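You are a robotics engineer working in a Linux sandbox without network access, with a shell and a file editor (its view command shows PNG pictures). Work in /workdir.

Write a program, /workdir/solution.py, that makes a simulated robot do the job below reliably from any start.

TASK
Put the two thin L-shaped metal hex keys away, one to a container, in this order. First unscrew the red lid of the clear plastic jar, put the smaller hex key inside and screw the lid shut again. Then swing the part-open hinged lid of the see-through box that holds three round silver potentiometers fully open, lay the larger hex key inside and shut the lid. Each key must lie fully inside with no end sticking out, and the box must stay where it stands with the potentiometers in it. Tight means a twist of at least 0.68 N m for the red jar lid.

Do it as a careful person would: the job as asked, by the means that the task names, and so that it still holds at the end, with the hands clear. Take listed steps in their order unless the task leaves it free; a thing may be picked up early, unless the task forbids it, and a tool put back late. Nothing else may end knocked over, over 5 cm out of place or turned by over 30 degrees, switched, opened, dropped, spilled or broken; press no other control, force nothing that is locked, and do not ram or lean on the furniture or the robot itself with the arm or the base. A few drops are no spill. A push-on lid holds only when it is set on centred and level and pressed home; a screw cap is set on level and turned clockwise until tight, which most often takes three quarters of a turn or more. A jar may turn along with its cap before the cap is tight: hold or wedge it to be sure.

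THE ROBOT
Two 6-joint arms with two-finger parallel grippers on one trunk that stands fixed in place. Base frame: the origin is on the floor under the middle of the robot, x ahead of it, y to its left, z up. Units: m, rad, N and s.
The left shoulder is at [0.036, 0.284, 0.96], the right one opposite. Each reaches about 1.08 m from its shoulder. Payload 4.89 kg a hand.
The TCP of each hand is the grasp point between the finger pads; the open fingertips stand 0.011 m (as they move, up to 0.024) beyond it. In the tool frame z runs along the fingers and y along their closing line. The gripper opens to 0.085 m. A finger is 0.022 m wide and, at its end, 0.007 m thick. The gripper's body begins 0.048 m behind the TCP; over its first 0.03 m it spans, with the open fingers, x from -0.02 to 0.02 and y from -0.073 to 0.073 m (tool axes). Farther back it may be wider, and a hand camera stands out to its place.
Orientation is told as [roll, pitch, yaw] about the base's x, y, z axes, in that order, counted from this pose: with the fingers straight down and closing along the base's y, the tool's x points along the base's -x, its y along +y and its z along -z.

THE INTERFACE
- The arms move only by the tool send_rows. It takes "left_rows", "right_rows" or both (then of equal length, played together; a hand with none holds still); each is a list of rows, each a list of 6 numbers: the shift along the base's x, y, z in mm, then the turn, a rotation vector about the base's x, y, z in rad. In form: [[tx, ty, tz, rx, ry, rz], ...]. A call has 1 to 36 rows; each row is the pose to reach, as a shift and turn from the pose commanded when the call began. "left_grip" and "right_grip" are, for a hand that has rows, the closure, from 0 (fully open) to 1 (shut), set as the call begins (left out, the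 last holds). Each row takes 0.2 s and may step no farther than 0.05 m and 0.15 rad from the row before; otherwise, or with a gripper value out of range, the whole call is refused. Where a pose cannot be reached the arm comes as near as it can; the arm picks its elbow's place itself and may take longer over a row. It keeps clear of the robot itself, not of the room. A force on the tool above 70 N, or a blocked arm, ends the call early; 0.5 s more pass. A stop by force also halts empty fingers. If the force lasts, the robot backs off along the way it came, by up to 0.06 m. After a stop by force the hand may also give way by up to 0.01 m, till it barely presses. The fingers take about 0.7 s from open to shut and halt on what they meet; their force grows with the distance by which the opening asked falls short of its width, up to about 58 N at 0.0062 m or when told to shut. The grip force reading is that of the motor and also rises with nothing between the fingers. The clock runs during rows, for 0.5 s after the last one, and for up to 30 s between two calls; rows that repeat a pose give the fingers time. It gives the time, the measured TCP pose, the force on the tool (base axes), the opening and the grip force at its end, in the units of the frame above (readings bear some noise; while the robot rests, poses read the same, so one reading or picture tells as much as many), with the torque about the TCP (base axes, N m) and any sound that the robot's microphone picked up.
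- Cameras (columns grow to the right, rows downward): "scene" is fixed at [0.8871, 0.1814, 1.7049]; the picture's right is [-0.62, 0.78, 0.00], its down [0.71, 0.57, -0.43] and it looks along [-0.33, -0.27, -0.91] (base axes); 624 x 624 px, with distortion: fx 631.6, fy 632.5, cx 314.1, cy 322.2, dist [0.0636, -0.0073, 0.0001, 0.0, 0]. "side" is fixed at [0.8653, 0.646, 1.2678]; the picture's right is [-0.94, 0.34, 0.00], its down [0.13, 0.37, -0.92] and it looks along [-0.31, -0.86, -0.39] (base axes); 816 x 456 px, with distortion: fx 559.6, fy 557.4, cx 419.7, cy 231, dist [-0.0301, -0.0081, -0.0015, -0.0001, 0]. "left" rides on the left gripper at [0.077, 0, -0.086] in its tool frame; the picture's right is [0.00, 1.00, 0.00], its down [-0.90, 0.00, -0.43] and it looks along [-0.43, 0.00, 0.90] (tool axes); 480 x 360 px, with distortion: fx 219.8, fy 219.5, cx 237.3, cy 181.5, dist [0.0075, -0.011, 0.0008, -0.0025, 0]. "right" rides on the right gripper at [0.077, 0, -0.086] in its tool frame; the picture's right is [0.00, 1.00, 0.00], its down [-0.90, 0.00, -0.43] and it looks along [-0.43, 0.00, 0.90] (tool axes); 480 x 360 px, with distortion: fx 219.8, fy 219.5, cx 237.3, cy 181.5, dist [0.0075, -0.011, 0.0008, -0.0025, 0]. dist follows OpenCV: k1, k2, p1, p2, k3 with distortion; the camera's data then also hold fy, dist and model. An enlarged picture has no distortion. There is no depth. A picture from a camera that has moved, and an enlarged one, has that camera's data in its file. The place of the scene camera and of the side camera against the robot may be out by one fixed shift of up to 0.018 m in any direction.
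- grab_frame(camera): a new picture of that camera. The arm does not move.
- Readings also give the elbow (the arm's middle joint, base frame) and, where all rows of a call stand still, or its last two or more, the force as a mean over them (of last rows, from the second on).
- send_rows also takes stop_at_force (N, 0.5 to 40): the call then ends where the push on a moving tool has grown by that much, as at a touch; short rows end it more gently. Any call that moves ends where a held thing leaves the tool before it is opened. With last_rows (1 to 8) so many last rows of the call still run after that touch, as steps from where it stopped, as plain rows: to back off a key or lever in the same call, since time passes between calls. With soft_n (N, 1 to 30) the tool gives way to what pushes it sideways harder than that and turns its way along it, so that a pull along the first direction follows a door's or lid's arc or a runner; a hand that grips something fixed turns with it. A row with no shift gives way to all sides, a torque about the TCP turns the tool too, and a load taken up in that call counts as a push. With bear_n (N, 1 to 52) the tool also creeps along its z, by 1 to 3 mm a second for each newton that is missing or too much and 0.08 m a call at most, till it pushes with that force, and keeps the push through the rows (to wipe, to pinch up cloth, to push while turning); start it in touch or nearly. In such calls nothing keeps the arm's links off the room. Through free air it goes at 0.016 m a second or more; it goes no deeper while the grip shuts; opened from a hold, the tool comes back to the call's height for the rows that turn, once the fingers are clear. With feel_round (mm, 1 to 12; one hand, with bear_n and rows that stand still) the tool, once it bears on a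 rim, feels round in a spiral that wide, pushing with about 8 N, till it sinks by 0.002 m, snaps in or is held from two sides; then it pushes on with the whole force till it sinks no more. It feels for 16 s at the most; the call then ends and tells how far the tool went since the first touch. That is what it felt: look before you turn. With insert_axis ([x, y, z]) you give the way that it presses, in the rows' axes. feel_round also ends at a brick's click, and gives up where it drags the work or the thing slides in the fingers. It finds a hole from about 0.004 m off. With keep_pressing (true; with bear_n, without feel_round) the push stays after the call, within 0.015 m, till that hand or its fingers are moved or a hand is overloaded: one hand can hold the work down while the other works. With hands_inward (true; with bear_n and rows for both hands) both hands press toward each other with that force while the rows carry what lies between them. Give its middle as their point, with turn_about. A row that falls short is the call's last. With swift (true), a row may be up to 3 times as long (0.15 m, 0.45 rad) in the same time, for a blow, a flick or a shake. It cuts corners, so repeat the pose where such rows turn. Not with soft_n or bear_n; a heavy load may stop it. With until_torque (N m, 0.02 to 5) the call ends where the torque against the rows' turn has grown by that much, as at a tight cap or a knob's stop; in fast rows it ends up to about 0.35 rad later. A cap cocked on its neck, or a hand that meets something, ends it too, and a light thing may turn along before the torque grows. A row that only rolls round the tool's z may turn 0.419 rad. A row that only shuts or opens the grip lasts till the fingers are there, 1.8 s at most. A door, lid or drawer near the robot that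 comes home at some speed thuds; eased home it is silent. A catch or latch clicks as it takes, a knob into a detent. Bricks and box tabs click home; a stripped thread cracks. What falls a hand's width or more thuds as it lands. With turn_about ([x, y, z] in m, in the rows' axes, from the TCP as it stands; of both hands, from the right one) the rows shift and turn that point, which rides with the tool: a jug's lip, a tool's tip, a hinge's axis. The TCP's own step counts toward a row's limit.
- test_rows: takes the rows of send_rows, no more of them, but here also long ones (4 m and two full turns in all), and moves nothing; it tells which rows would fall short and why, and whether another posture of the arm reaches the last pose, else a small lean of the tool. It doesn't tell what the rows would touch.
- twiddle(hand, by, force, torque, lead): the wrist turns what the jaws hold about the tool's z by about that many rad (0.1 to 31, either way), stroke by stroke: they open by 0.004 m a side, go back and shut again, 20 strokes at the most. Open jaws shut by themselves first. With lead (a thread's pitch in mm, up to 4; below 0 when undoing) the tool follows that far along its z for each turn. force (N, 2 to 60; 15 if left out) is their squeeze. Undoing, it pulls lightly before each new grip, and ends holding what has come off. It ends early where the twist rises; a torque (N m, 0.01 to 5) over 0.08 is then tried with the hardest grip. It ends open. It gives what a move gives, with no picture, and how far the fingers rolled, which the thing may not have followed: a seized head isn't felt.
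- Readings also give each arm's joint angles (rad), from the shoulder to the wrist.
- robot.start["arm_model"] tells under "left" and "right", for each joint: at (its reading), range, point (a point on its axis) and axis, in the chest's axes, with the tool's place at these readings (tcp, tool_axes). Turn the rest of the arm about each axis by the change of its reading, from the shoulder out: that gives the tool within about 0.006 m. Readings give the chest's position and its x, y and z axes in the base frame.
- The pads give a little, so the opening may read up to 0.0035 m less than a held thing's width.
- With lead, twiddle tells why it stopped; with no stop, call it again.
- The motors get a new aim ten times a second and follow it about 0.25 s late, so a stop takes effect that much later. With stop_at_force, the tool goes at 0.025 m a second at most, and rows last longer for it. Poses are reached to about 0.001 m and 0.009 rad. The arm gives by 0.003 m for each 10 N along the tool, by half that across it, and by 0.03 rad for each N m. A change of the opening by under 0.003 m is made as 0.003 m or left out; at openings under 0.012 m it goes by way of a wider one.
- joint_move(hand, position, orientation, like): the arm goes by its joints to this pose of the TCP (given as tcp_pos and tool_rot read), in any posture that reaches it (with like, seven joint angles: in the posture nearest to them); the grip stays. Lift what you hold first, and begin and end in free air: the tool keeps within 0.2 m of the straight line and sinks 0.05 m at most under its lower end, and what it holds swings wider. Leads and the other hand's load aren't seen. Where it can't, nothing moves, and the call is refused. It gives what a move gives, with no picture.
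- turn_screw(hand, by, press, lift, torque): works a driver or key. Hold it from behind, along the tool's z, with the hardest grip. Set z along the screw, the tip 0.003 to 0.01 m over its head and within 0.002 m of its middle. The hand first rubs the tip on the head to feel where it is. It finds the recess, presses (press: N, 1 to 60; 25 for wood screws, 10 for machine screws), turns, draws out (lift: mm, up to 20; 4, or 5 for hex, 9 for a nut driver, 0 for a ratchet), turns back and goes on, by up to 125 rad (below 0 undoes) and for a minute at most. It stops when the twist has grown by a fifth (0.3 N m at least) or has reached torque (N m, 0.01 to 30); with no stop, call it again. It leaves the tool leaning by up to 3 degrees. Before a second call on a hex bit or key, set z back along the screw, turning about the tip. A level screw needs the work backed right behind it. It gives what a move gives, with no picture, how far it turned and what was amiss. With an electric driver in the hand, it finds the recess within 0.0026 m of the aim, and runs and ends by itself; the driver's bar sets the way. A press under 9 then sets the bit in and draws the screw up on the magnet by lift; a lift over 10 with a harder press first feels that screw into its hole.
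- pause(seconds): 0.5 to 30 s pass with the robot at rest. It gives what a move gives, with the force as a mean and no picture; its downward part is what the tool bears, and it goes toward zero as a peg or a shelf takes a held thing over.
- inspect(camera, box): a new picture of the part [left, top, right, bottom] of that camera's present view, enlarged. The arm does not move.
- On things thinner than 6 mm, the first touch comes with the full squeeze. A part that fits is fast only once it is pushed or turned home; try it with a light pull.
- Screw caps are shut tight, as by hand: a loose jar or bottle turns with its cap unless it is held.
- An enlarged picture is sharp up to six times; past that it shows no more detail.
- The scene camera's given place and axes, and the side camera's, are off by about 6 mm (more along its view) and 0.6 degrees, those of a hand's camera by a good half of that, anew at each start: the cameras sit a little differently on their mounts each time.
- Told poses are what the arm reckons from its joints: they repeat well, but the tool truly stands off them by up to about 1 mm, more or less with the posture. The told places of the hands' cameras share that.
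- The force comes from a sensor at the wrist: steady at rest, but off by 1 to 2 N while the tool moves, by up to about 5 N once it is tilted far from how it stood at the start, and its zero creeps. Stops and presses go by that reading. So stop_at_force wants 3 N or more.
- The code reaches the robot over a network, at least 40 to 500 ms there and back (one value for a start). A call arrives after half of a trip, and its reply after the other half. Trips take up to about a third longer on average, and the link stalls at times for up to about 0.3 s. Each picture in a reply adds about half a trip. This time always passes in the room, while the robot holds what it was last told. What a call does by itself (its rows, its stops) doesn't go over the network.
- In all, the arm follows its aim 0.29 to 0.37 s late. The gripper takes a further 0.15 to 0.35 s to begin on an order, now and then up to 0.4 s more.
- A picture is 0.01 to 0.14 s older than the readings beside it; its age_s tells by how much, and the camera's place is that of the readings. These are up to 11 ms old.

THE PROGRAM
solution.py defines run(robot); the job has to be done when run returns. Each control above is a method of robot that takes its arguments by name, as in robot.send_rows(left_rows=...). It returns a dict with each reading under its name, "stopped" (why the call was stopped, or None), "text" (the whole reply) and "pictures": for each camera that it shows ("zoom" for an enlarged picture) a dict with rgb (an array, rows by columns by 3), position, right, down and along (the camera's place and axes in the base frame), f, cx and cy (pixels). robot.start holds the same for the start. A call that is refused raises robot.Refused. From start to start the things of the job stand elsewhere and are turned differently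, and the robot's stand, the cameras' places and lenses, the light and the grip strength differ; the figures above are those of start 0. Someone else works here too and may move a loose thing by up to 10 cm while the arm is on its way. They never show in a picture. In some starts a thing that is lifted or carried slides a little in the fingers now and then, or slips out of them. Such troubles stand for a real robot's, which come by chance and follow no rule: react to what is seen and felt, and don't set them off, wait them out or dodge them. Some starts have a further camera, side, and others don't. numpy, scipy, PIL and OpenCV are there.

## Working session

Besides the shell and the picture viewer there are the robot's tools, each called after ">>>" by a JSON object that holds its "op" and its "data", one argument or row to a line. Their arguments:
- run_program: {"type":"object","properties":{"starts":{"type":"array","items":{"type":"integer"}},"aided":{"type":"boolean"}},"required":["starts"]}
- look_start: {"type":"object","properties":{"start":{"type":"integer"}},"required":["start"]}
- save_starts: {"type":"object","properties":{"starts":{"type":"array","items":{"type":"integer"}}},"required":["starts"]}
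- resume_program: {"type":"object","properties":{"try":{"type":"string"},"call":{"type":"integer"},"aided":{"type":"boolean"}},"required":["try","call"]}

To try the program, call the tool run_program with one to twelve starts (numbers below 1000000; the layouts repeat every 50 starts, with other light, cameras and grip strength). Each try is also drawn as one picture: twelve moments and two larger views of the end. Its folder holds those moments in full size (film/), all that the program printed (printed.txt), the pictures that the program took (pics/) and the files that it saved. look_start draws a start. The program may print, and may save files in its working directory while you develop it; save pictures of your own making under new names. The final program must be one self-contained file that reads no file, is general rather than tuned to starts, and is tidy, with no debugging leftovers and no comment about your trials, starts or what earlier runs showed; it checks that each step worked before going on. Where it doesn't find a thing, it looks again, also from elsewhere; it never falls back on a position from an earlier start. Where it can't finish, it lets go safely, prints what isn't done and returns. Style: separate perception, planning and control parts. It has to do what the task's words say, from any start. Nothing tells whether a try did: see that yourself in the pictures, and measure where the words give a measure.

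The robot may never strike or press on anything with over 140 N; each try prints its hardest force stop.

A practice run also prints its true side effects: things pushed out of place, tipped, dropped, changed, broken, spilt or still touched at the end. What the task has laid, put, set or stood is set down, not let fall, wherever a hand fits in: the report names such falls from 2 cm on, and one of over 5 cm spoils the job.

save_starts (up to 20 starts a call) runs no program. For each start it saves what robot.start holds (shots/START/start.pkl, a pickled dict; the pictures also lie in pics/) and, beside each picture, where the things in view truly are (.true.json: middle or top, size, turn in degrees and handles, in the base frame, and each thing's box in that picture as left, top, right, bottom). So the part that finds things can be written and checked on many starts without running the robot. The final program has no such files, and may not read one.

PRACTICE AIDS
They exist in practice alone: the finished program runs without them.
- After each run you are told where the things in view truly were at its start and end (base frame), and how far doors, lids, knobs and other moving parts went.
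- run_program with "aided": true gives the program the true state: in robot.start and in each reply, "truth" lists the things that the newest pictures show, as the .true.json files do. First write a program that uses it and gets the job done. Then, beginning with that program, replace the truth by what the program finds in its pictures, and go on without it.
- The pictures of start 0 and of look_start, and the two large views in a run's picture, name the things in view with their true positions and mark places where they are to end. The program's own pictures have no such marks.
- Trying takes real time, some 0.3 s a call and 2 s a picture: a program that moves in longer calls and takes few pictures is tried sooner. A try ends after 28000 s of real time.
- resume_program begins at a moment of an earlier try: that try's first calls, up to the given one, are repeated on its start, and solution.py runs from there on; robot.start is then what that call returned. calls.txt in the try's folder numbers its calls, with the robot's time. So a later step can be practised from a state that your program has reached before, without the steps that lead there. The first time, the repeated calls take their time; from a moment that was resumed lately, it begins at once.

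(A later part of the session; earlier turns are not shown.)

```bash
cd /workdir && cat src/31_routes.py src/32_layout.py src/33_keyplans.py
```

```text
class Relief:
    """How high things stand on the bench: the surveyed clutter, and posts (x, y, top, radius) for all else."""
    CELL = 0.001

    def __init__(self, ground, posts):
        self.ground, self.posts = ground, posts[np.argsort(posts[:, 2])]
        self.sheet = Sheet(*WORK_AREA, self.CELL)
        self._widened = {}

    def _heights(self, margin):
        if margin not in self._widened:
            heights = np.zeros(self.sheet.shape, np.float32)
            for x, y, top, radius in self.posts:
                row, column = (np.array([x, y]) - self.sheet.low) / self.CELL
                cv2.circle(heights, (round(8 * column), round(8 * row)), round(8 * (radius + margin) / self.CELL),
                           float(top), cv2.FILLED, shift=3)
            self._widened[margin] = heights, self.ground.clutter(margin)
        return self._widened[margin]

    def room(self, points, margin):
        """How far each set of points may sink before it comes within the margin of a thing."""
        posts, clutter = self._heights(margin)
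        tops = np.maximum(posts[self.sheet.index(points)], clutter[self.ground.sheet.index(points)])
        return (points[..., 2] - tops).min(-1) - margin


ARM_RADIUS = 0.06
ARM_SKIN = np.vstack([circle(0 * UP, ARM_RADIUS, 8), circle(-0.7 * ARM_RADIUS * UP, 0.7 * ARM_RADIUS, 6)])
MARGINS = (0.003, 0.008, 0.016)
HOVER, TOP_LEVEL = 0.025, 0.24

# What hangs high over the sides of the bench is not surveyed, so there the arms keep under this height.
HEADROOM, MIDDLE_HALF_WIDTH = 0.55, 0.3


def post_rows(points, radius):
    points = np.reshape(points, (-1, 3))
    return np.column_stack([points, np.full(len(points), radius)])


def arm_posts(arm):
    balls = arm.chain.place(arm.chain.solve(arm.pose, arm.flipped)[0])[1]
    return np.vstack([post_rows(arm.pose.apply(hand_points(arm.opening)), 0.005),
                      post_rows(balls + ARM_RADIUS * UP, ARM_RADIUS)])


def margin_of(arm, relief, poses, skin, flipped=False):
    """For each pose the widest of the margins that hand and arm keep there; 0 if none or out of reach."""
    angles, reachable = arm.chain.solve(poses, flipped)
    limbs = arm.chain.place(angles)[1][..., None, :] + ARM_SKIN
    limbs = limbs.reshape(*limbs.shape[:-3], -1, 3)
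    over_bench = limbs[..., 2] - relief.ground.height
    at_the_side = (abs(limbs[..., 1]) > MIDDLE_HALF_WIDTH) & (relief.ground.inset(limbs) > -0.05)
    reachable &= ((over_bench > MARGINS[-1]) & ~(at_the_side & (over_bench > HEADROOM))).all(-1)
    points = np.concatenate([poses.apply(skin), limbs], -2)
    return reachable * np.max([margin * (relief.room(points, margin) > 0) for margin in MARGINS], 0)


def at_level(arm, pose, level):
    """The pose brought to a level, and drawn toward the shoulder as far as the reach demands."""
    inward = heading(bearing(arm.chain.base - pose.p))
    for pull in np.arange(0, 0.3, 0.02):
        via = Pose(lift(pose.p + pull * inward, level), pose.R)
        if arm.chain.solve(via, arm.flipped)[1]:
            break
    return via


def sweep(arm, *corners):
    """Closely spaced poses of the way on which the joints turn evenly from the present pose through the corners."""
    return arm.chain.place(along_line(arm.chain.solve(stack([arm.pose, *corners]), arm.flipped)[0], 0.012))[0]


def plan_route(arm, relief, goal):
    """The rows of a free way for the empty hand; unless the goal is near, it leads well above all."""
    bench, start, skin = relief.ground.height, arm.pose, hand_points(arm.opening)
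    rises = (0.0, 0.1, 0.14, 0.18, TOP_LEVEL)[0 if apart(start.p, goal.p) < 0.1 else 2:]
    for margin, rise in itertools.product(MARGINS[::-1], rises):
        vias = [at_level(arm, end, np.clip(end.p[2], bench + rise, bench + TOP_LEVEL)) for end in (start, goal)]
        poses = sweep(arm, *vias, goal)
        from_start, from_goal = length(poses.p - start.p), length(poses.p - goal.p)
        needed = np.where(np.minimum(from_start, from_goal) < 0.025, MARGINS[0], margin) * (from_start > 0.01)
        above_bench = poses.apply(skin)[..., 2].min(-1) - bench > needed - 0.002
        if (above_bench & (margin_of(arm, relief, poses, skin, arm.flipped) >= needed)).all():
            return thinned(poses, 0.04)
    raise Trouble(f'no free way for the {arm.side} arm to {goal.p.round(3)}')


def cheapest_path(places, costs, step):
    """The way from the first of the places to the second, by steps that cost their length times their ends' costs."""
    near, far = spatial.KDTree(places).query_pairs(step, output_type='ndarray').T
    tolls = (length(places[near] - places[far]) + 1e-6) * (costs[near] + costs[far])
    _, before = sparse.csgraph.dijkstra(sparse.coo_array((tolls, (near, far)), shape=(len(places),) * 2),
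                                        directed=False, indices=1, return_predecessors=True)
    path = [0]
    while before[path[-1]] >= 0:
        path.append(before[path[-1]])
    return places[path] if path[-1] == 1 else None


def plan_carry(arm, relief, goal):
    """The rows of a way that keeps a load low and off the bench's edge, so that it comes to no harm if it slips out."""
    ground, start, turns = relief.ground, arm.pose, sweep(arm, goal).R
    skin = np.vstack([hand_points(arm.opening), arm.load])
    ends = np.array([start.p[:2], goal.p[:2] + 1e-5])

    def lowest_poses(places):
        """The hand as low as it may go at each place, turned as far as its way has come, and the cost of being there."""
        share = apart(places, ends[0]) / (apart(places, ends[0]) + apart(places, ends[1]))
        axes = turns[np.rint((1 - np.cos(math.pi * share)) / 2 * (len(turns) - 1)).astype(int)]
        points = Pose(lift(places, 0.0), axes).apply(skin)
        floor = ground.height + 0.02 - points[..., 2].min(-1)
        heights = np.array([np.maximum(floor, -relief.room(points, margin)) for margin in MARGINS])
        costs = 100 * (heights - floor) + 0.015 / np.array(MARGINS)[:, None]
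        poses = Pose(lift(places, np.choose(costs.argmin(0), heights)), axes)
        costs = costs.min(0) + 12 * np.exp(-ground.inset(places) / 0.03)
        return poses, np.where(margin_of(arm, relief, poses, skin[:0]) > 0, costs, np.inf)

    grid = Sheet(ends.min(0) - 0.14, ends.max(0) + 0.14, 0.01).points(0.0).reshape(-1, 3)[:, :2]
    places = np.vstack([ends, grid[ground.inset(grid) > 0]])
    path = cheapest_path(places, lowest_poses(places)[1], 0.015)
    if path is None:
        raise Trouble(f'no free way for the {arm.side} hand and its load to {goal.p.round(3)}')
    poses = lowest_poses(along_line(path, length(np.diff(path, axis=0)).sum() / 300))[0]
    way, heights = np.r_[0, np.cumsum(apart(poses.p[1:], poses.p[:-1]))], poses.p[:, 2]
    heights[[0, -1]] = np.maximum(heights[[0, -1]], [start.p[2], goal.p[2]])
    poses.p[:, 2] = (heights - 2 * abs(way - way[:, None])).max(1)
    up, down = between(start, poses.pick(0), 0.002), between(poses.pick(-1), goal, 0.002)
    return thinned(stack([start, *up, *map(poses.pick, range(len(way))), *down]), 0.014)


def thinned(poses, step, angle_step=0.11):
    """Rows out of closely spaced poses; they start and end gently."""
    turns = Rotation.from_matrix(poses.R[1:] @ poses.R[:-1].swapaxes(1, 2)).magnitude()
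    spent = np.cumsum(np.r_[0, np.maximum(length(np.diff(poses.p, axis=0)) / step, turns / angle_step)])
    marks = np.linspace(0, spent[-1], math.ceil(spent[-1] / 0.9) + 2)
    marks = np.r_[marks[1] / 3, marks[1:-1], marks[-1] - marks[1] / 3, marks[-1]]
    return [poses.pick(min(index, len(spent) - 1)) for index in np.searchsorted(spent, marks)]


def plan_vantage(arm, relief, target, distance, yaw=None):
    """(cost, pose) from which the hand's camera sees the target freely, turned as near to a yaw as may be."""
    outward = bearing(target - arm.chain.base)
    yaw = outward if yaw is None else yaw
    options = list(itertools.product(np.radians(np.arange(-180, 180, 20)), np.radians([0, 12, 24, 36]), (0, 0.04)))
    poses = stack([Pose(target, hand_axes(yaw + swing, lean, outward)).times(
        Pose(np.array([-0.06, 0.0, -distance - farther]), np.eye(3))) for swing, lean, farther in options])
    eye = poses.apply(CAMERA_IN_TOOL[None])
    sight = eye + np.linspace(0, 0.75, 30)[:, None] * (target - eye)
    cost = abs(np.array(options)) @ [0.5, 2.0, 8.0] + 2.0 * (relief.room(sight, MARGINS[1]) < 0)
    skin = np.vstack([hand_points(opening) for opening in (arm.opening, FULL_OPENING / 2, FULL_OPENING)])
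    cost[margin_of(arm, relief, poses, skin) < MARGINS[-1]] = np.inf
    return cost.min(), poses.pick(cost.argmin())


def park_pose(arm):
    return Pose(np.array([0.45, math.copysign(0.45, arm.chain.base[1]), arm.chain.base[2] + 0.24]), hand_axes(0.0))


def survey_poses(arm):
    """Two pairs of poses for stereo views of the arm's half of the bench, and a lower one between them."""
    sign, level = np.sign(arm.chain.base[1]), park_pose(arm).p[2]
    stations = ((0.7, 0.04, 0, 0, 0), (0.7, -0.04, 0, 0, 0), (0.74, 0, -0.08, 90, 0),
                (0.74, -0.04, 0.05, 155, 35), (0.74, 0.04, 0.05, 155, 35))
    return [Pose(np.array([x, sign * (0.15 + aside) - 0.05, level + rise]),
                 hand_axes(-sign * radians(yaw), radians(lean), 0.0)) for x, aside, rise, yaw, lean in stations]
class Layout:
    """Where the things of the job stand, as last seen: the jar's foot, the top of its lid, the box and the keys."""

    def __init__(self, ground):
        self.ground = ground
        self.jar, self.lid, self.box, self.keys = None, None, None, {}

    @property
    def jar_covered(self):
        return self.lid is not None and self.lid[2] > self.ground.height + JAR_HEIGHT

    def open_bench(self, points):
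        """Which points lie on the bench, outside the containers and the clutter."""
        free = (self.ground.inset(points) > -0.005) & (self.ground.tops[self.ground.sheet.index(points)] == 0)
        if self.jar is not None:
            free &= apart(points, self.jar) > JAR_RADIUS
        if self.box is not None:
            free &= (abs(self.box.pose.local(points)[..., :2]) > BOX_HALF).any(-1)
        return free

    def _jar_posts(self):
        wall = (JAR_RADIUS - NECK_RADIUS) / 2
        return post_rows(circle(self.jar + JAR_HEIGHT * UP, NECK_RADIUS + wall, 90), wall)

    def _box_posts(self, flap):
        pose, angle, pots = self.box
        corners = (BOX_HALF - BOX_WALL / 2) * np.array([(-1, -1), (1, -1), (1, 1), (-1, 1), (-1, -1)])
        posts = [post_rows(pose.apply(along_line(lift(corners, BOX_HEIGHT), 0.002)), BOX_WALL / 2),
                 post_rows(pose.apply(pots + POT_HEIGHT * UP), POT_RADIUS),
                 post_rows(pose.apply(pots + SHAFT_HEIGHT * UP), SHAFT_RADIUS)]
        for radius in np.arange(0, FLAP_LENGTH + FLAP_TAB, 0.003) if flap else ():
            half = np.array([0, BOX_HALF[1] if radius < FLAP_LENGTH + 0.002 else TAB_HALF, 0])
            middle = flap_point(angle, radius) + 0.002 * UP
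            posts.append(post_rows(pose.apply(along_line([middle - half, middle + half], 0.003)), 0.002))
        return np.vstack(posts)

    def posts(self, without=()):
        """Posts for all known things but those named: 'jar', 'lid', 'flap' or a key's size."""
        posts = [np.zeros((0, 4))]
        if self.jar is not None and 'jar' not in without:
            posts.append(self._jar_posts())
        if self.lid is not None and ('jar' if self.jar_covered else 'lid') not in without:
            posts.append(post_rows(self.lid, LID_RADIUS))
        if self.box is not None:
            posts.append(self._box_posts('flap' not in without))
        posts += [post_rows(key.line() + size.thick / 2 * UP, size.thick / 2)
                  for size, key in self.keys.items() if size not in without]
        return np.vstack(posts)

    def relief(self, without=(), arms=()):
        return Relief(self.ground, np.vstack([self.posts(without)] + [arm_posts(arm) for arm in arms]))


def free_spots(relief, near, clearance):
    """Places on the bare bench with that much room about them: those with more room and near by come first."""
    ground = relief.ground
    spots = ground.sheet.points(ground.height)
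    free = ground.bare & (ground.inset(spots) > 0) & (relief.room(spots[..., None, :], MARGINS[0]) > 0)
    room = ndimage.distance_transform_edt(free)[::3, ::3] * ground.sheet.cell
    spots, room = spots[::3, ::3][room > clearance], room[room > clearance]
    return spots[np.argsort(apart(spots, near) - 3 * np.minimum(room, clearance + 0.035))]
# ======================================================================================
# Planning: taking a key and letting it go
# ======================================================================================

class Grasp(NamedTuple):
    """The hand's pose at a key that lies still, and that key in the tool frame once it is pinched."""
    cost: float
    arm: object
    pose: Pose
    opening: float
    held: Key


def margin_cost(margin):
    return np.where(margin > 0, 0.005 / np.maximum(margin, MARGINS[0]), np.inf)


def misses_fingers(points, thick, opening):
    """Do these points of a key, in the tool frame, keep clear of the places where the fingertips come down?"""
    beside, across, beyond = np.abs(points).T
    return ((beside > PAD_HALF_WIDTH + thick / 2 + 0.0035)
            | (abs(across - (opening + PAD_THICKNESS) / 2) > (PAD_THICKNESS + thick) / 2 + 0.0015)
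            | (beyond > fingertip(opening) + thick / 2 + 0.002)).all()


def grips(key, opening):
    """(cost, pose, key in the tool frame) of each way to pinch one arm of the key with the fingertips on the bench.

    The hand may lean along that arm, and it may stand askew, as the key turns into line when the fingers shut.
    """
    thick, line, middle = key.size.thick, key.line(), key.middle
    limbs = (0.0, key.size.long), (key.side * KEY_BEND, key.size.short)
    leans, skews = np.radians([0, 8, -8, 16, -16, 24, -24, 32, -32]), np.radians([0, 12, -12, 24, -24])
    for (angle, reach), lean, skew, flip in itertools.product(limbs, leans, skews, (0, math.pi)):
        way = key.pose.R @ heading(angle)
        axes = hand_axes(bearing(way) + skew + flip, lean, bearing(way) + skew)
        lowest = axes @ [-PAD_HALF_WIDTH * np.sign(axes[2, 0].round(3)), 0, fingertip(thick)]
        for station in np.arange(0.01, reach - 0.002, 0.004):
            contact = key.pose.p + station * way
            pose = Pose(contact - thick / 2 * UP - lowest, axes)
            in_line = Pose(contact + about_z(skew) @ (key.pose.p - contact), about_z(skew) @ key.pose.R)
            held = key._replace(pose=pose.inverse().times(in_line))
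            if misses_fingers(pose.local(line), thick, opening) and misses_fingers(held.line(), thick, thick + 0.007):
                overhang = max(0.0, station + PAD_HALF_WIDTH / 2 - reach)
                yield ((lean != 0) + 2 * abs(lean) + 4 * abs(skew) + 40 * apart(contact, middle) + 150 * overhang,
                       pose, held)


def plan_grasps(arms, relief, key):
    """The grasps of a key that are free and within reach, the best first."""
    grasps = []
    for opening, extra in ((0.02, 0.0), (0.013, 0.6)):
        costs, poses, helds = zip(*grips(key, opening))
        poses, skin = stack(poses), hand_points(opening)
        for arm in arms:
            margin = np.minimum(*(margin_of(arm, relief, poses.shifted(rise * UP), skin) for rise in (0.0, HOVER)))
            total = costs + margin_cost(margin) + extra + 2 * apart(poses.p, arm.chain.base)
            grasps += [Grasp(total[index], arm, poses.pick(index), opening, helds[index])
                       for index in np.flatnonzero(margin)]
    return sorted(grasps, key=lambda grasp: grasp.cost)


def plan_handover(arm, held, taker, relief):
    """The pose in which the arm lays the held key on a free spot, turned so that the taker can get at it."""
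    skin, now = hand_points(0.02), arm.pose.times(held.pose)
    spins = bearing(now.R[:, 0]) + np.radians(sorted(range(-180, 180, 20), key=abs))
    keys = stack([Pose(np.zeros(3), about_z(spin)) for spin in spins])
    lay = keys.times(held.pose.inverse())
    lay = lay.shifted(-lay.apply(np.vstack([skin, held.line()]))[0, :, 2].min() * UP)
    take = Pose(0.02 * heading(spins) + fingertip(0) * UP, np.array([hand_axes(spin) for spin in spins]))
    for spot in free_spots(relief, now.p, 0.055):
        angles = taker.chain.solve(take.shifted(spot + 0.08 * UP))[0]
        handy = (angles[:, 2] > 1.5 * Chain.LEAST_BEND) & (abs(angles[:, 5]) < 2.4)
        for hand, poses in ((arm, lay), (arm, lay.shifted(2 * HOVER * UP)), (taker, take)):
            if handy.any():
                handy &= margin_of(hand, relief, poses.shifted(spot), skin) == MARGINS[-1]
        if handy.any():
            return lay.pick(handy.argmax()).shifted(spot)
    raise Trouble(f'no free place to lay the {held.size.name} down')


def plan_regrip(arm, held, relief, lid):
    """(pose, grasp): the pose that lays the key on the lid with its long arm sticking out, and a deep grasp of that end.

    Fingers that stand on the bench get hold of a key by their very tips; beside the lid they can reach past it.
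    """
    size, opening, options = held.size, 0.016, []
    for way, lean, flip in itertools.product(np.radians(np.arange(-180, 180, 15)), np.radians([40, 32]), (0, math.pi)):
        key = Pose(lid + 0.015 * heading(way) + size.thick / 2 * UP, about_z(way))
        axes = hand_axes(way + flip, lean, way + math.pi)
        end, edge = key.apply([size.long, 0, 0]), lid + LID_RADIUS * heading(way)
        outward, fingers = axes[:, 0] * np.sign(dot(axes[:, 0], heading(way))), axes[:, 2]
        pose = Pose(end - 0.007 * outward, axes).backed(fingertip(size.thick) + 0.0015 - dot(edge - end, fingers))
        lay = key.times(held.pose.inverse())
        poses = stack([lay, lay.shifted(HOVER * UP), pose, pose.backed(HOVER), pose.shifted(HOVER * UP)])
        cost = (margin_cost(margin_of(arm, relief, poses, hand_points(opening)).min()) - 3 * lean
                + 0.2 * (length(turn_vector(lay.R @ arm.pose.R.T)) + length(turn_vector(axes @ lay.R.T)))
                + 4 * math.exp(-relief.ground.inset(end) / 0.04))
        options.append((lay, Grasp(cost, arm, pose, opening, held._replace(pose=pose.inverse().times(key)))))
    lay, grasp = min(options, key=lambda option: option[1].cost)
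    if np.isinf(grasp.cost):
        raise Trouble(f'the {arm.side} hand finds no room at the jar lid')
    return lay, grasp


def release_opening(size):
    return size.thick + 0.006


def plan_into_jar(arm, relief, held, foot):
    """Poses that bring the held key over the jar, through its neck, and on until the knuckles near the rim."""
    options = []
    for yaw in np.radians(np.arange(-180, 180, 15)):
        axes = hand_axes(yaw)
        points = held.line() @ axes.T
        middle, radius = cv2.minEnclosingCircle(np.float32(1000 * points[:, :2]))
        middle, radius = lift(middle, 0.0) / 1000, radius / 1000 + held.size.thick / 2
        swerve = middle * min(1.0, (JAR_RADIUS - 0.006 - radius) / (length(middle) + 1e-6))
        over = foot - middle + (JAR_HEIGHT + 0.016 - min(points[:, 2].min(), -fingertip(0))) * UP
        through = foot - middle + (RING_HEIGHT - 0.008 + fingertip(0)) * UP
        deep = foot - middle + swerve + (JAR_HEIGHT - 0.042 + fingertip(0)) * UP
        poses = [Pose(place, axes) for place in (over, through, deep)]
        hand = hand_points(arm.opening)
        margin = margin_of(arm, relief, stack(poses), hand[hand[:, 2] < -0.06]).min()
        options.append((margin_cost(margin) + 0.3 * length(turn_vector(axes @ arm.pose.R.T)), poses))
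    cost, poses = min(options, key=lambda option: option[0])
    if np.isinf(cost):
        raise Trouble(f'the {arm.side} hand does not get into the jar')
    return poses


def plan_into_box(arm, relief, held, box):
    """Poses that bring the held key over the box, and as low between its walls and knobs as the fingers fit."""
    key_points, hand = held.line(), hand_points(release_opening(held.size))
    fingers, thick = hand[hand[:, 2] > -0.035], held.size.thick
    options = list(itertools.product(np.radians(np.arange(-180, 180, 10)), np.radians([0, 12, -12, 24, -24])))
    axes = np.array([hand_axes(yaw, lean) for yaw, lean in options])
    shifts = Sheet(-0.6 * BOX_HALF, 0.6 * BOX_HALF, 0.002).points(0.0).reshape(-1, 3)
    poses = Pose((box.pose.apply(shifts)[:, None] - axes @ held.middle).reshape(-1, 3), np.tile(axes, (len(shifts), 1, 1)))
    cost = np.tile(0.6 * abs(np.array(options)[:, 1]), len(shifts))
    clear = np.max([margin * (relief.room(lift(poses.apply(key_points), box.pose.p[2] + SHAFT_HEIGHT + margin), margin) > 0.002)
                    for margin in thick / 2 + np.array([0.002, 0.0035, 0.005])], 0)
    inside = (abs(box.pose.local(poses.apply(key_points))[..., :2]) < BOX_HALF).all((1, 2)) & (clear > 0)
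    poses, cost = poses.pick(inside), (cost - 300 * clear)[inside]
    floor = box.pose.p[2] + BOX_WALL + thick
    rise = np.max([-relief.room(poses.apply(fingers), 0.002), -relief.room(poses.apply(key_points), thick),
                   floor - poses.apply(key_points)[..., 2].min(-1)], 0)
    poses, cost = poses.shifted(rise[:, None] * UP), cost + 100 * rise
    for index in np.argsort(cost)[:1000]:
        deep = poses.pick(index)
        over = deep.shifted((box.pose.p[2] + BOX_HEIGHT + 0.012 - deep.apply(np.vstack([key_points, fingers]))[:, 2].min()) * UP)
        if margin_of(arm, relief, stack([over, deep]), hand[hand[:, 2] <= -0.035]).all():
            return [over, deep]
    raise Trouble(f'the {arm.side} hand does not get into the box')
```

```bash
cd /workdir && cat src/34_lidplans.py src/40_control.py src/41_mover.py src/42_skills.py
```

```text
# ======================================================================================
# Planning: the jar's lid and the box's flap
# ======================================================================================

RUN_UP, STROKE, THREAD_PITCH = 0.07, radians(96), 0.003


class Hold(NamedTuple):
    """One hand holds the jar from the side, pointing along a way, while the other turns the lid from above."""
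    holder: object
    turner: object
    way: float
    lean: float

    def holding(self, foot):
        """The holder's pose, as low on the jar as its wrist allows."""
        axes = hand_axes(self.way + math.pi, self.lean, self.way)
        return Pose(foot + (0.008 - (hand_points(FULL_OPENING) @ axes[2]).min()) * UP, axes).backed(0.004)

    def ready(self, foot):
        """Where the holder changes its posture, in free air."""
        return self.holding(foot).backed(0.18).shifted(0.17 * UP)

    def turning(self, top, share):
        """The turner's pose at the lid's top, at a share from 0 to 1 of a stroke that undoes it."""
        return Pose(top, hand_axes(self.way + (share - 0.5) * STROKE))


def plan_hold(arms, relief, foot):
    skin, options = hand_points(FULL_OPENING), []
    for (holder, turner), swing, lean in itertools.product(itertools.permutations(arms),
                                                           np.radians(np.arange(-40, 61, 10)), np.radians([75, 80])):
        hold = Hold(holder, turner, bearing(foot - holder.chain.base) + swing, lean)
        run_up = stack([hold.holding(foot).backed(way) for way in np.linspace(0, RUN_UP, 6)] + [hold.ready(foot)])
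        strokes = stack([hold.turning(foot + (SHUT_JAR_HEIGHT + rise) * UP, share)
                         for rise in (0.0, 0.04) for share in np.linspace(0, 1, 9)])
        margins = margin_of(holder, relief, run_up, skin, flipped=True), margin_of(turner, relief, strokes, skin)
        options.append((sum(margin_cost(margin.min()) for margin in margins) + abs(swing - 0.15) + 4 * lean, hold))
    cost, hold = min(options, key=lambda option: option[0])
    if np.isinf(cost):
        raise Trouble('the hands find no room at the jar')
    return hold


def plan_lid_grip(arm, relief, top, yaw):
    """(cost, pose) of the open hand about a lid with that top, turned as near to a yaw as may be."""
    swings, skin = np.radians(np.arange(-180, 180, 15)), hand_points(FULL_OPENING)
    poses = stack([Pose(top, hand_axes(yaw + swing)) for swing in swings])
    margin = np.minimum(*(margin_of(arm, relief, poses.shifted(rise * UP), skin) for rise in (0.0, 0.05)))
    cost = margin_cost(margin) + 0.4 * abs(swings)
    return cost.min(), poses.pick(cost.argmin())


def plan_lid_rest(arm, relief, foot):
    """The pose in which the hand lays the lid on a free spot near the jar."""
    for spot in free_spots(relief, foot - 0.05 * heading(0.0), 0.055)[:400]:
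        if arm.chain.solve(Pose(spot + 0.16 * UP, hand_axes(0.0)))[0][2] > 2 * Chain.LEAST_BEND:
            cost, pose = plan_lid_grip(arm, relief, spot + LID_HEIGHT * UP, bearing(-arm.pose.R[:, 0]))
            if cost < 1.0:
                return pose
    raise Trouble('no free place for the jar lid')


def flap_push(arms, relief, box, leans, corner_side, corner_path):
    """(arm, poses) that lead a corner of the shut fingertips along a path in the box's frame; it depends on the lean."""
    corner, skin = np.array([corner_side * PAD_HALF_WIDTH, 0, fingertip(0)]), hand_points(0.0)
    for lean, arm in itertools.product(np.radians(leans), sorted(arms, key=lambda arm: apart(arm.chain.base, box.pose.p))):
        axes = box.pose.R @ hand_axes(0.0, lean)
        poses = [Pose(place - axes @ corner, axes) for place in box.pose.apply(corner_path(lean))]
        if margin_of(arm, relief, stack(poses), skin).all():
            return arm, poses
    raise Trouble('no hand reaches the lid of the box')


def plan_flap_opening(arms, relief, box, beyond):
    """The fingertips come in under the flap, push it back to its stop (or that far beyond) and draw away."""
    first, last = max(box.angle - radians(15), radians(25)), FLAP_OPEN - radians(1.5) + beyond
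    arc = [flap_point(angle, 0.052) for angle in np.linspace(first, last, 2 + math.ceil((last - first) / 0.1))]
    entry = np.linspace(arc[0] + (-0.04, 0, 0.013), arc[0], 5)
    exit_ = np.linspace(arc[-1], arc[-1] + (-0.035, 0, 0.03), 5)
    return flap_push(arms, relief, box, (50, 42, 34, 58), -1, lambda lean: np.vstack([entry, arc, exit_]))


def plan_flap_closing(arms, relief, box):
    """The fingertips come down behind the flap and draw it forward, without sliding on it, until it is nearly shut."""
    def corner_path(lean):
        reach, overlap, fingers = FLAP_LENGTH + FLAP_TAB, 0.012, hand_axes(0.0, lean)[:, 2]
        arc = [flap_point(angle, reach) + overlap * fingers if angle > math.pi / 2 - lean else
               flap_point(angle, reach - overlap) for angle in np.arange(box.angle + radians(10), radians(8), -0.09)]
        return np.vstack([np.linspace(arc[0] + 0.035 * UP, arc[0], 5), arc])

    return flap_push(arms, relief, box, (12, 18, 24, 30, 36, 42), 1, corner_path)
# ======================================================================================
# Control
# ======================================================================================

class Arm:
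    """One arm with its gripper."""
    ROWS_A_CALL = 24

    def __init__(self, rig, side):
        self.rig, self.side = rig, side
        self.chain = Chain(rig.readings['arm_model'][side], np.array(rig.readings['chest position']))
        self.flipped = False
        self.load = np.zeros((0, 3))

    def _reading(self, name):
        return np.array(self.rig.readings[f'{self.side}_{name}'], float)

    @property
    def pose(self):
        return Pose(self._reading('tcp_pos'),
                    Rotation.from_euler('xyz', self._reading('tool_rot')).as_matrix() @ TOOL_DOWN)

    @property
    def opening(self):
        return float(np.clip(self._reading('width'), 0, FULL_OPENING))

    @property
    def force(self):
        return self._reading('force')

    @property
    def torque(self):
        return self._reading('ft_torque')

    def _send(self, rows, **options):
        return self.rig.call('send_rows', **{f'{self.side}_rows': np.array(rows, float).tolist()}, **options)['stopped']

    def follow(self, poses, **options):
        """Runs through the poses and comes to rest; tells why it was stopped, or None."""
        origin, poses = self.pose, list(poses) + [poses[-1]]
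        for first in range(0, len(poses), self.ROWS_A_CALL):
            batch = poses[first:first + self.ROWS_A_CALL]
            stopped = self._send([[*1000 * (pose.p - origin.p), *turn_vector(pose.R @ origin.R.T)] for pose in batch],
                                 **options)
            if stopped:
                return stopped
            origin = batch[-1]
        return None

    def move(self, goal, step=0.02, **options):
        return self.follow(between(self.pose, goal, step), **options)

    def nudge(self, shift=(0, 0, 0), spin=0.0, step=0.002, spin_step=0.12, **options):
        """Shifts, and turns about the vertical, from the pose last commanded; for moves in contact."""
        count = max(1, math.ceil(max(length(shift) / step, abs(spin) / spin_step)))
        shares = np.minimum(np.arange(1, count + 2) / count, 1)
        return self._send(np.outer(shares, [*1000 * np.array(shift), 0, 0, spin]), **options)

    def touch_down(self, depth, force=4.0):
        """Sinks slowly, by that depth at the most; tells whether it met something."""
        return self.nudge(-depth * UP, stop_at_force=force) is not None

    def feel_round(self, width):
        """Bears down lightly and circles, up to that far, until what the hand holds sinks in."""
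        self._send(np.zeros((3, 6)), bear_n=8.0, feel_round=1000 * width)

    def rest(self):
        """Stands still for a moment, which gives the force as a mean."""
        self._send(np.zeros((3, 6)))

    def set_opening(self, opening):
        self._send(np.zeros((1, 6)), **{f'{self.side}_grip': 1 - opening / FULL_OPENING})
        return self.opening

    def change_posture(self, pose, flipped):
        """Goes by the joints to a pose in free air, with the wrist flipped or not."""
        like = self.chain.readings(self.chain.solve(pose, flipped)[0])
        self.rig.call('joint_move', hand=self.side, position=pose.p.tolist(), like=like.tolist(),
                      orientation=Rotation.from_matrix(pose.R @ TOOL_DOWN).as_euler('xyz').tolist())
        self.flipped = flipped


class Rig:
    """The robot: its two arms, its cameras and its latest readings."""

    def __init__(self, robot):
        self.robot, self.readings = robot, dict(robot.start)
        self.arms = {side: Arm(self, side) for side in ('left', 'right')}
        self.corrections = {camera: Pose(np.zeros(3), np.eye(3)) for camera in robot.start['pictures']}
        self.first_views = {camera: self._view(camera, picture) for camera, picture in robot.start['pictures'].items()}
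        self._mounts = {side: arm.pose.inverse().times(self.first_views[side].told) for side, arm in self.arms.items()}

    def call(self, name, **arguments):
        try:
            reply = getattr(self.robot, name)(**arguments)
        except self.robot.Refused as refusal:
            raise Trouble(f'{name} was refused: {refusal}') from refusal
        self.readings.update(reply)
        return reply

    def _view(self, camera, picture):
        if camera not in self.arms:
            return View(camera, picture, self.corrections[camera])
        arm = self.arms[camera]
        return View(camera, {**picture, 'position': arm.pose.apply(CAMERA_IN_TOOL)}, self.corrections[camera],
                    [arm.pose.apply(part) for part in hand_silhouette(arm.opening)])

    def picture(self, camera):
        return self._view(camera, self.call('grab_frame', camera=camera)['pictures'][camera])

    def close_up(self, camera, target, reach):
        """An enlarged picture of what lies within reach of the target."""
        lens = self.first_views[camera]
        told = self.arms[camera].pose.times(self._mounts[camera]) if camera in self.arms else lens.told
        local = told.times(self.corrections[camera]).local(target)
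        half = np.clip(reach * lens.focal[0] / local[2], lens.size.min() / 12, lens.size.min() / 2 - 1)
        middle = np.clip(lens.pixels(local), half, lens.size - half)
        box = [int(edge) for edge in (*middle - half, *middle + half)]
        return self._view(camera, self.call('inspect', camera=camera, box=box)['pictures']['zoom'])

class Mover:
    """Takes the hands about on free ways, one at a time: the other is parked, unless it holds the jar."""

    def __init__(self, rig, layout):
        self.arms, self.layout = list(rig.arms.values()), layout

    def relief(self, *without, arm=None):
        return self.layout.relief(without, [other for other in self.arms if other.flipped and other is not arm])

    @property
    def free_arms(self):
        return [arm for arm in self.arms if not arm.flipped]

    def parked(self, arm):
        return length(arm.pose.p - park_pose(arm).p) < 0.01

    def _travel(self, arm, goal, *without):
        if length(arm.pose.p - goal.p) < 0.002 and length(turn_vector(arm.pose.R @ goal.R.T)) < 0.015:
            return
        stopped = arm.follow(plan_route(arm, self.relief(*without, arm=arm), goal))
        if stopped or length(arm.pose.p - goal.p) > 0.005:
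            raise Trouble(f'the {arm.side} hand did not get to {goal.p.round(3)}: {stopped}')

    def park(self, but=None):
        for arm in self.free_arms:
            if arm is not but and not self.parked(arm):
                self._travel(arm, park_pose(arm))

    def go(self, arm, goal, *without):
        self.park(but=arm)
        self._travel(arm, goal, *without)

    def flip(self, arm, ready):
        """Turns the arm's wrist over, to reach in from the side."""
        self.park()
        arm.change_posture(ready, True)

    def unflip(self, arm):
        """Lets go of the jar, draws back and parks."""
        self.park()
        if apart(arm.pose.p, self.layout.jar) < RUN_UP - 0.005:
            arm.set_opening(FULL_OPENING)
            arm.move(arm.pose.backed(RUN_UP), 0.012)
        arm.move(Pose(lift(arm.pose.backed(0.11).p, self.layout.ground.height + 0.25), arm.pose.R), 0.035)
        arm.change_posture(park_pose(arm), False)
# ======================================================================================
# Control: work in contact
# ======================================================================================

TIGHTEN_TO = 1.0


def grip_across(arm, width, name):
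    if abs(arm.set_opening(0.0) - width) > 0.005:
        arm.set_opening(FULL_OPENING)
        raise Trouble(f'the {arm.side} hand did not get hold of the {name}')


def check_hold(arm, width, name):
    if abs(arm.opening - width) > min(0.005, 0.6 * width):
        raise Trouble(f'the {name} is not in the {arm.side} hand')


def come_down(arm, pose):
    """Takes the open fingers straight down about a thing."""
    if arm.move(pose, 0.006, stop_at_force=5.0):
        raise Trouble(f'the {arm.side} hand met something on its way down')


def unscrew(arm):
    """Turns the lid stroke by stroke until a light pull takes it off; the hand begins open, about the lid."""
    rise = THREAD_PITCH * STROKE / math.tau * UP
    for stroke_count in range(1, 10):
        grip_across(arm, 2 * LID_RADIUS, 'jar lid')
        if arm.nudge(rise, STROKE):
            raise Trouble('the jar lid does not turn')
        if stroke_count >= 4:
            level = arm.pose
            if not arm.nudge(0.014 * UP, stop_at_force=6.0):
                return
            arm.move(level, 0.002)
        arm.set_opening(FULL_OPENING)
        arm.nudge(spin=-STROKE, spin_step=0.3)
    raise Trouble('the jar lid does not come off')


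def seat_lid(arm, seated):
    """Sets the lid on the neck from just above the rim; where it catches on the rim, it feels round for the way in."""
    arm.touch_down(arm.pose.p[2] - seated + 0.006)
    if arm.pose.p[2] > seated + 0.006:
        arm.feel_round(0.005)
    if abs(arm.pose.p[2] - seated) > 0.006:
        raise Trouble('the lid does not sit on the jar')


def screw_on(arm, start):
    """Turns the seated lid down, stroke by stroke from the start pose, until it binds."""
    sink = -THREAD_PITCH * STROKE / math.tau * UP
    for count in range(9):
        arm.set_opening(FULL_OPENING)
        arm.follow(between(arm.pose, start.shifted(min(count, 3) * sink), 0.003, 0.14))
        grip_across(arm, 2 * LID_RADIUS, 'jar lid')
        if arm.nudge(sink, -STROKE, spin_step=0.1, until_torque=0.5):
            print('bound in stroke', count)
            return
    raise Trouble('the jar lid does not get tight')


def tighten(arm):
    """Goes on in small turns until the wrist, at rest, reads a twist well above the one asked; tells that twist."""
    arm.set_opening(FULL_OPENING)
    arm.rest()
    zero, twist = arm.torque[2], 0.0
    grip_across(arm, 2 * LID_RADIUS, 'jar lid')
    for _ in range(15):
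        arm.nudge(spin=-0.035)
        twist = arm.torque[2] - zero
        if twist > TIGHTEN_TO:
            return twist
    raise Trouble(f'the jar lid takes a twist of only {twist:.2f} N m')


def set_down(arm, pose, opening):
    """Lowers what the hand holds until the bench bears it, lets go and lifts the hand."""
    arm.move(pose.shifted(0.007 * UP), 0.008)
    arm.touch_down(0.014)
    arm.set_opening(opening)
    arm.load = arm.load[:0]
    arm.nudge(0.04 * UP, step=0.01)


def pinch(grasp):
    """Sets the fingertips on the bench, either side of the key, shuts them and lifts."""
    arm, size = grasp.arm, grasp.held.size
    arm.move(grasp.pose.shifted(0.007 * UP), 0.008)
    arm.touch_down(0.014)
    arm.nudge(0.0005 * UP)
    arm.set_opening(0.0)
    arm.nudge(HOVER * UP, step=0.006)
    check_hold(arm, size.thick, size.name)
    arm.load = grasp.held.line()


def let_in(arm, poses, size):
    """Takes the key down along the poses, lets it go at the last, or at a touch just before, and comes back."""
    for pose in poses[1:]:
        if arm.move(pose, 0.004, stop_at_force=4.0):
            arm.nudge(0.003 * UP)
            break
    arrived = arm.pose.p[2] < poses[-1].p[2] + 0.007
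    if arrived:
        arm.set_opening(release_opening(size))
        arm.load = arm.load[:0]
    arm.move(poses[0].shifted(0.01 * UP), 0.01)
    if not arrived:
        raise Trouble(f'the {size.name} did not go in')
```

```bash
cd /workdir && cat src/50_lookout.py src/60_job.py
```

```text
# ======================================================================================
# Looking: perception and control together
# ======================================================================================

def survey(rig):
    """Shows the bench to the hands' cameras from high up, corrects all cameras by it, and gives the ground."""
    for arm in rig.arms.values():
        arm.set_opening(0.02)
        arm.follow(thinned(sweep(arm, park_pose(arm)), 0.04))
    scene, views = rig.picture('scene'), []
    for arm in rig.arms.values():
        for pose in survey_poses(arm):
            arm.follow(thinned(sweep(arm, pose), 0.04))
            views.append(rig.picture(arm.side))
        arm.follow(thinned(sweep(arm, park_pose(arm)), 0.04))
    corrections, height = calibrate(views, scene, guess_bench_height(*views[:2]))
    rig.corrections.update(corrections)
    return Ground([views[first:first + 2] for first in (0, 3, 5, 8)], height)


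class Lookout:
    """Finds the things of the job and keeps the layout up to date."""
    TILE_REACH, TILE_PITCH = 0.17, 0.22

    def __init__(self, rig, mover, layout):
        self.rig, self.mover, self.layout = rig, mover, layout
        ground = layout.ground
        row = lift(np.column_stack([np.zeros(4), self.TILE_PITCH * (np.arange(4) - 1.7)]), ground.height)
        self.tiles = row + np.outer(0.13 - ground.inset(row), heading(0.0))
        self._overview, self.view = None, None

    def _scene_views(self):
        self.mover.park()
        return [self.rig.close_up('scene', tile, self.TILE_REACH) for tile in self.tiles]

    def _hand_views(self):
        return [self.rig.close_up(self._face(tile, 0.24).side, tile, self.TILE_REACH) for tile in self.tiles]

    def _spots(self, sight, views):
        found = [spot for tile, view in zip(self.tiles, views)
                 for spot in sight.spot(view, Sheet.around(tile, self.TILE_REACH, 0.001), self.layout)]
        places = [place for _, place in sorted(found, key=lambda spot: -spot[0])]
        return [place for count, place in enumerate(places)
                if all(apart(place, other) > 0.015 for other in places[:count])][:3]

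    def _face(self, target, distance, swing=0.0, arms=None):
        """Takes a hand to where its camera has a good view of the target; tells which."""
        relief, options = self.mover.relief(), []
        for arm in arms or self.mover.free_arms:
            cost, pose = plan_vantage(arm, relief, target, distance, bearing(target - arm.chain.base) + swing)
            options.append((cost + 3 * apart(target, arm.chain.base) + 0.4 * self.mover.parked(arm), arm, pose))
        cost, arm, pose = min(options, key=lambda option: option[0])
        if np.isinf(cost):
            raise Trouble(f'no hand gets a view of {target.round(3)}')
        self.mover.go(arm, pose)
        return arm

    def glance(self, arm, sight, place):
        """What the hand's camera shows at a place from where the hand is."""
        place = lift(place, self.layout.ground.height)
        self.view = self.rig.close_up(arm.side, place + sight.height * UP, sight.reach)
        return sight.measure(self.view, place, self.layout)

    def _places(self, sight, last):
        """(place, swing of the view) to try: where the thing last was, then wherever wider views suggest."""
        if last is not None:
            yield last, 0.0
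        elif self._overview:
            yield from ((place, 0.0) for place in self._spots(sight, self._overview)[:1])
        for views, swing in ((self._scene_views, 1.2), (self._hand_views, -1.2)):
            yield from ((place, swing) for place in self._spots(sight, views()))

    def _find(self, sight, last, arms=None):
        for place, swing in self._places(sight, last):
            target = lift(place, self.layout.ground.height + sight.height)
            found = self.glance(self._face(target, sight.distance, swing, arms), sight, place)
            if found is not None:
                return found
        raise Trouble(f'the {sight.name} is not to be seen')

    def jar(self, arms=None):
        layout = self.layout
        centre, covered = self._find(JAR, layout.jar, arms)
        layout.jar = lift(centre, layout.ground.height)
        layout.lid = centre if covered else None if layout.jar_covered else layout.lid

    def loose_lid(self, arms=None):
        self.layout.lid = self._find(LOOSE_LID, self.layout.lid, arms).centre

    def box(self, arms=None):
        layout = self.layout
        layout.box = self._find(BOX, layout.box and layout.box.pose.p, arms)

    def key(self, size):
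        last = self.layout.keys.pop(size, None)
        self.layout.keys[size] = self._find(KeySight(size), last and last.middle)

    def everything(self):
        self._overview = self._scene_views()
        for sight, radius in ((JAR, 0.06), (BOX, 0.08)):
            for place in self._spots(sight, self._overview)[:1]:
                self.layout.ground.strike(place, radius)
        self.jar()
        self.box()
        self.key(LARGE_KEY)
        self.key(SMALL_KEY)
        self._overview = None
# ======================================================================================
# The job
# ======================================================================================

class Job:
    """The steps of the job. Each has a check that looks at how things stand, and is taken until that check passes."""
    TRIES = 5

    def __init__(self, robot):
        self.rig = Rig(robot)
        self.layout = Layout(survey(self.rig))
        self.mover = Mover(self.rig, self.layout)
        self.look = Lookout(self.rig, self.mover, self.layout)
        self.grasp, self.twist, self.flap_pushes, self.flap_pressed = None, 0.0, 0, False

    # ---- The jar ----

    def hold_jar(self):
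        layout, mover = self.layout, self.mover
        hold = plan_hold(mover.arms, mover.relief('jar'), layout.jar)
        holder = hold.holder
        mover.flip(holder, hold.ready(layout.jar))
        holder.set_opening(FULL_OPENING)
        mover.go(holder, hold.holding(layout.jar).backed(RUN_UP))
        seen = self.look.glance(holder, JAR, layout.jar)
        print('holder sees', seen and (1000 * (seen.centre - layout.jar)).round(1))
        if seen is None or apart(seen.centre, layout.jar) > 0.008:
            raise Trouble('the jar is not where it was')
        aside = heading(hold.way + math.pi / 2)
        layout.jar = layout.jar + aside * dot(seen.centre - layout.jar, aside)
        holder.move(hold.holding(layout.jar).backed(RUN_UP))
        if holder.move(hold.holding(layout.jar), 0.005, stop_at_force=5.0):
            raise Trouble('the hand met something on its way to the jar')
        grip_across(holder, 2 * JAR_RADIUS, 'jar')
        self.look.jar()
        return hold

    def lay_lid_aside(self, arm):
        rest = plan_lid_rest(arm, self.mover.relief(), self.layout.jar)
        self.mover.go(arm, rest.shifted(HOVER * UP))
        set_down(arm, rest, FULL_OPENING)
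        self.layout.lid = rest.p

    def take_lid(self, arm):
        """Lifts the lid, which the fingers have gripped."""
        self.layout.lid, arm.load = None, circle(LID_HEIGHT * UP, LID_RADIUS)
        arm.nudge(0.02 * UP, step=0.005)
        check_hold(arm, 2 * LID_RADIUS, 'jar lid')

    def jar_is_open(self):
        self.look.jar()
        if not self.layout.jar_covered:
            self.look.loose_lid()
        return not self.layout.jar_covered

    def open_jar(self):
        hold = self.hold_jar()
        turner, grip = hold.turner, hold.turning(self.layout.lid, 0.0)
        turner.set_opening(FULL_OPENING)
        self.mover.go(turner, grip.shifted(0.035 * UP))
        come_down(turner, grip)
        unscrew(turner)
        self.take_lid(turner)
        self.lay_lid_aside(turner)
        self.mover.unflip(hold.holder)

    def jar_is_shut(self):
        self.look.jar()
        return self.layout.jar_covered and self.twist > TIGHTEN_TO

    def shut_jar(self):
        layout, mover = self.layout, self.mover
        hold = self.hold_jar()
        turner, seat = hold.turner, hold.turning(layout.jar + (SHUT_JAR_HEIGHT + 0.003) * UP, 1.0)
        if not layout.jar_covered:
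            self.look.loose_lid()
        turner.set_opening(FULL_OPENING)
        cost, grip = plan_lid_grip(turner, mover.relief('lid', 'jar'), layout.lid, bearing(-seat.R[:, 0]))
        if np.isinf(cost):
            raise Trouble('the hand finds no room at the jar lid')
        mover.go(turner, grip.shifted(0.035 * UP))
        seen = self.look.glance(turner, LOOSE_LID, layout.lid)
        print('lid from above', seen and (1000 * (seen.centre - layout.lid)).round(1))
        come_down(turner, grip)
        grip_across(turner, 2 * LID_RADIUS, 'jar lid')
        self.take_lid(turner)
        mover.go(turner, seat.shifted(0.024 * UP))
        self.rig.close_up(turner.side, turner.pose.p, 0.06)
        seat_lid(turner, seat.p[2])
        turner.load, layout.lid = turner.load[:0], seat.p
        screw_on(turner, seat)
        self.twist = tighten(turner)
        turner.set_opening(FULL_OPENING)
        turner.nudge(0.04 * UP, step=0.01)
        mover.unflip(hold.holder)

    # ---- The keys ----

    def takers(self, place):
        """The arms that reach down from straight above a place, the nearest first."""
        arms = sorted(self.mover.arms, key=lambda arm: apart(arm.chain.base, place))
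        return [arm for arm in arms if arm.chain.solve(Pose(place + 0.13 * UP, hand_axes(0.0)))[0][2] > 0.45] or arms[:1]

    def lay_key_aside(self, taker):
        grasp = self.grasp
        lay = plan_handover(grasp, taker, self.mover.relief())
        self.mover.go(grasp.arm, lay.shifted(HOVER * UP))
        set_down(grasp.arm, lay, 0.02)
        self.layout.keys[grasp.held.size], self.grasp = grasp.held._replace(pose=lay.times(grasp.held.pose)), None

    def take_key(self, size, takers):
        """Picks the key up; where no taker gets a tidy hold of it as it lies, it is first laid on a free spot."""
        layout, mover = self.layout, self.mover
        for _ in range(4):
            self.look.key(size)
            key = layout.keys[size]
            grasps = plan_grasps(mover.arms, mover.relief(size), key)
            if not grasps:
                raise Trouble(f'no hand gets at the {size.name}')
            tidy = [grasp for grasp in grasps if grasp.tidy and grasp.arm in takers and grasp.cost < grasps[0].cost + 1.5]
            grasp = (tidy or grasps)[0]
            arm = grasp.arm
            arm.set_opening(grasp.opening)
            mover.go(arm, raised(arm, grasp.pose, grasp.pose.p[2] + 2 * HOVER))
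            seen = self.look.glance(arm, KeySight(size), key.middle)
            print('hover look', seen and (1000 * length(seen.line() - key.line()).max()).round(1))
            if seen is None or length(seen.line() - key.line()).max() > 0.005:
                continue
            grasp = grasp._replace(pose=grasp.pose.shifted(seen.middle - key.middle))
            arm.move(grasp.pose.shifted(HOVER * UP))
            pinch(grasp)
            self.grasp = grasp
            del layout.keys[size]
            if tidy:
                return grasp
            self.lay_key_aside(takers[0])
        raise Trouble(f'no tidy hold of the {size.name}')

    def small_key_is_stowed(self):
        self.look.jar()
        return SMALL_KEY not in self.layout.keys and KeySight(SMALL_KEY).in_jar(self.look.view, self.layout.jar)

    def stow_small_key(self):
        layout, mover = self.layout, self.mover
        grasp = self.take_key(SMALL_KEY, self.takers(layout.jar))
        arm = grasp.arm
        poses = plan_into_jar(arm, mover.relief(), grasp.held, layout.jar)
        mover.go(arm, poses[0])
        seen = self.look.glance(arm, JAR, layout.jar)
        print('jar from above', seen and (1000 * (seen.centre - layout.jar)).round(1))
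        if seen is None or apart(seen.centre, layout.jar) > 0.004:
            raise Trouble('the jar is not where it was')
        self.rig.close_up(arm.side, arm.pose.apply([0, 0, 0.022]), 0.045)
        let_in(arm, poses, SMALL_KEY)
        self.grasp = None

    def large_key_is_stowed(self):
        self.look.box()
        return LARGE_KEY not in self.layout.keys

    def stow_large_key(self):
        layout, mover = self.layout, self.mover
        grasp = self.take_key(LARGE_KEY, self.takers(layout.box.pose.p))
        arm = grasp.arm
        poses = plan_into_box(arm, mover.relief(), grasp.held, layout.box)
        mover.go(arm, poses[0])
        seen = self.look.glance(arm, BOX, layout.box.pose.p)
        print('box from above', seen and (1000 * (seen.pose.p - layout.box.pose.p)).round(1))
        self.rig.close_up(arm.side, arm.pose.apply([0, 0, 0.022]), 0.045)
        let_in(arm, poses, LARGE_KEY)
        self.grasp = None

    # ---- The box ----

    def push_flap(self, arm, poses):
        arm.set_opening(0.0)
        self.mover.go(arm, poses[0])
        if arm.follow(poses[1:]):
            raise Trouble('the hand met something at the lid of the box')

    def box_is_open(self):
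        self.look.box()
        print('flap', round(math.degrees(self.layout.box.angle), 1))
        return self.flap_pushes > 0 and self.layout.box.angle > FLAP_OPEN - radians(6)

    def open_box(self):
        layout, mover = self.layout, self.mover
        self.push_flap(*plan_flap_opening(mover.arms, mover.relief('flap'), layout.box, radians(1.5) * self.flap_pushes))
        self.flap_pushes += 1
        layout.box = layout.box._replace(angle=FLAP_OPEN)

    def box_is_shut(self):
        self.look.box()
        print('flap', round(math.degrees(self.layout.box.angle), 1))
        return self.flap_pressed and self.layout.box.angle < radians(6)

    def shut_box(self):
        layout, mover = self.layout, self.mover
        arm, poses = plan_flap_closing(mover.arms, mover.relief('flap'), layout.box)
        self.push_flap(arm, poses)
        arm.touch_down(0.02, 5.0)
        print('pressed at', arm.pose.apply([PAD_HALF_WIDTH, 0, fingertip(0)])[2] - layout.ground.height)
        self.flap_pressed = True
        arm.nudge(0.04 * UP, step=0.01)
        layout.box = layout.box._replace(angle=0.0)

    # ---- Taking the steps ----

    def free_hand(self, arm):
        """Lays down what the hand carries, or notes where it was lost; else lets go and draws back."""
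        layout, grasp = self.layout, self.grasp
        if len(arm.load) and grasp and arm.opening > grasp.held.size.thick / 2:
            self.lay_key_aside(arm)
        elif len(arm.load) and not grasp and arm.opening > LID_RADIUS:
            self.lay_lid_aside(arm)
        elif len(arm.load):
            if grasp:
                fallen = arm.pose.times(grasp.held.pose)
                layout.keys[grasp.held.size] = grasp.held._replace(pose=Pose(lift(fallen.p, layout.ground.height), fallen.R))
            else:
                layout.lid = lift(arm.pose.p, layout.ground.height + LID_HEIGHT)
            arm.load, self.grasp = arm.load[:0], None
        elif arm.pose.p[2] < layout.ground.height + 0.11:
            if arm.opening > 0.001:
                arm.set_opening(min(arm.opening + 0.012, FULL_OPENING))
            arm.move(arm.pose.backed(0.04), 0.01)

    def recover(self):
        for arm in self.mover.free_arms:
            self.free_hand(arm)
        for arm in self.mover.arms:
            if arm.flipped:
                self.mover.unflip(arm)

    def achieve(self, name, is_done, act):
        for tries_left in range(self.TRIES, -1, -1):
            try:
                if is_done():
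                    print(f'Done: {name}.')
                    return True
                if tries_left:
                    act()
            except Trouble as trouble:
                print(f'Trouble with "{name}": {trouble}.')
                self.recover()
        return False

    def run(self):
        self.look.everything()
        steps = [('open the jar', self.jar_is_open, self.open_jar),
                 ('put the small key into the jar', self.small_key_is_stowed, self.stow_small_key),
                 ('screw the jar shut', self.jar_is_shut, self.shut_jar),
                 ('open the box', self.box_is_open, self.open_box),
                 ('lay the large key into the box', self.large_key_is_stowed, self.stow_large_key),
                 ('shut the box', self.box_is_shut, self.shut_box)]
        while steps and self.achieve(*steps[0]):
            steps.pop(0)
        self.mover.park()
        if steps:
            print('Not done:', ', '.join(name for name, _, _ in steps))


def run(robot):
    Job(robot).run()
```

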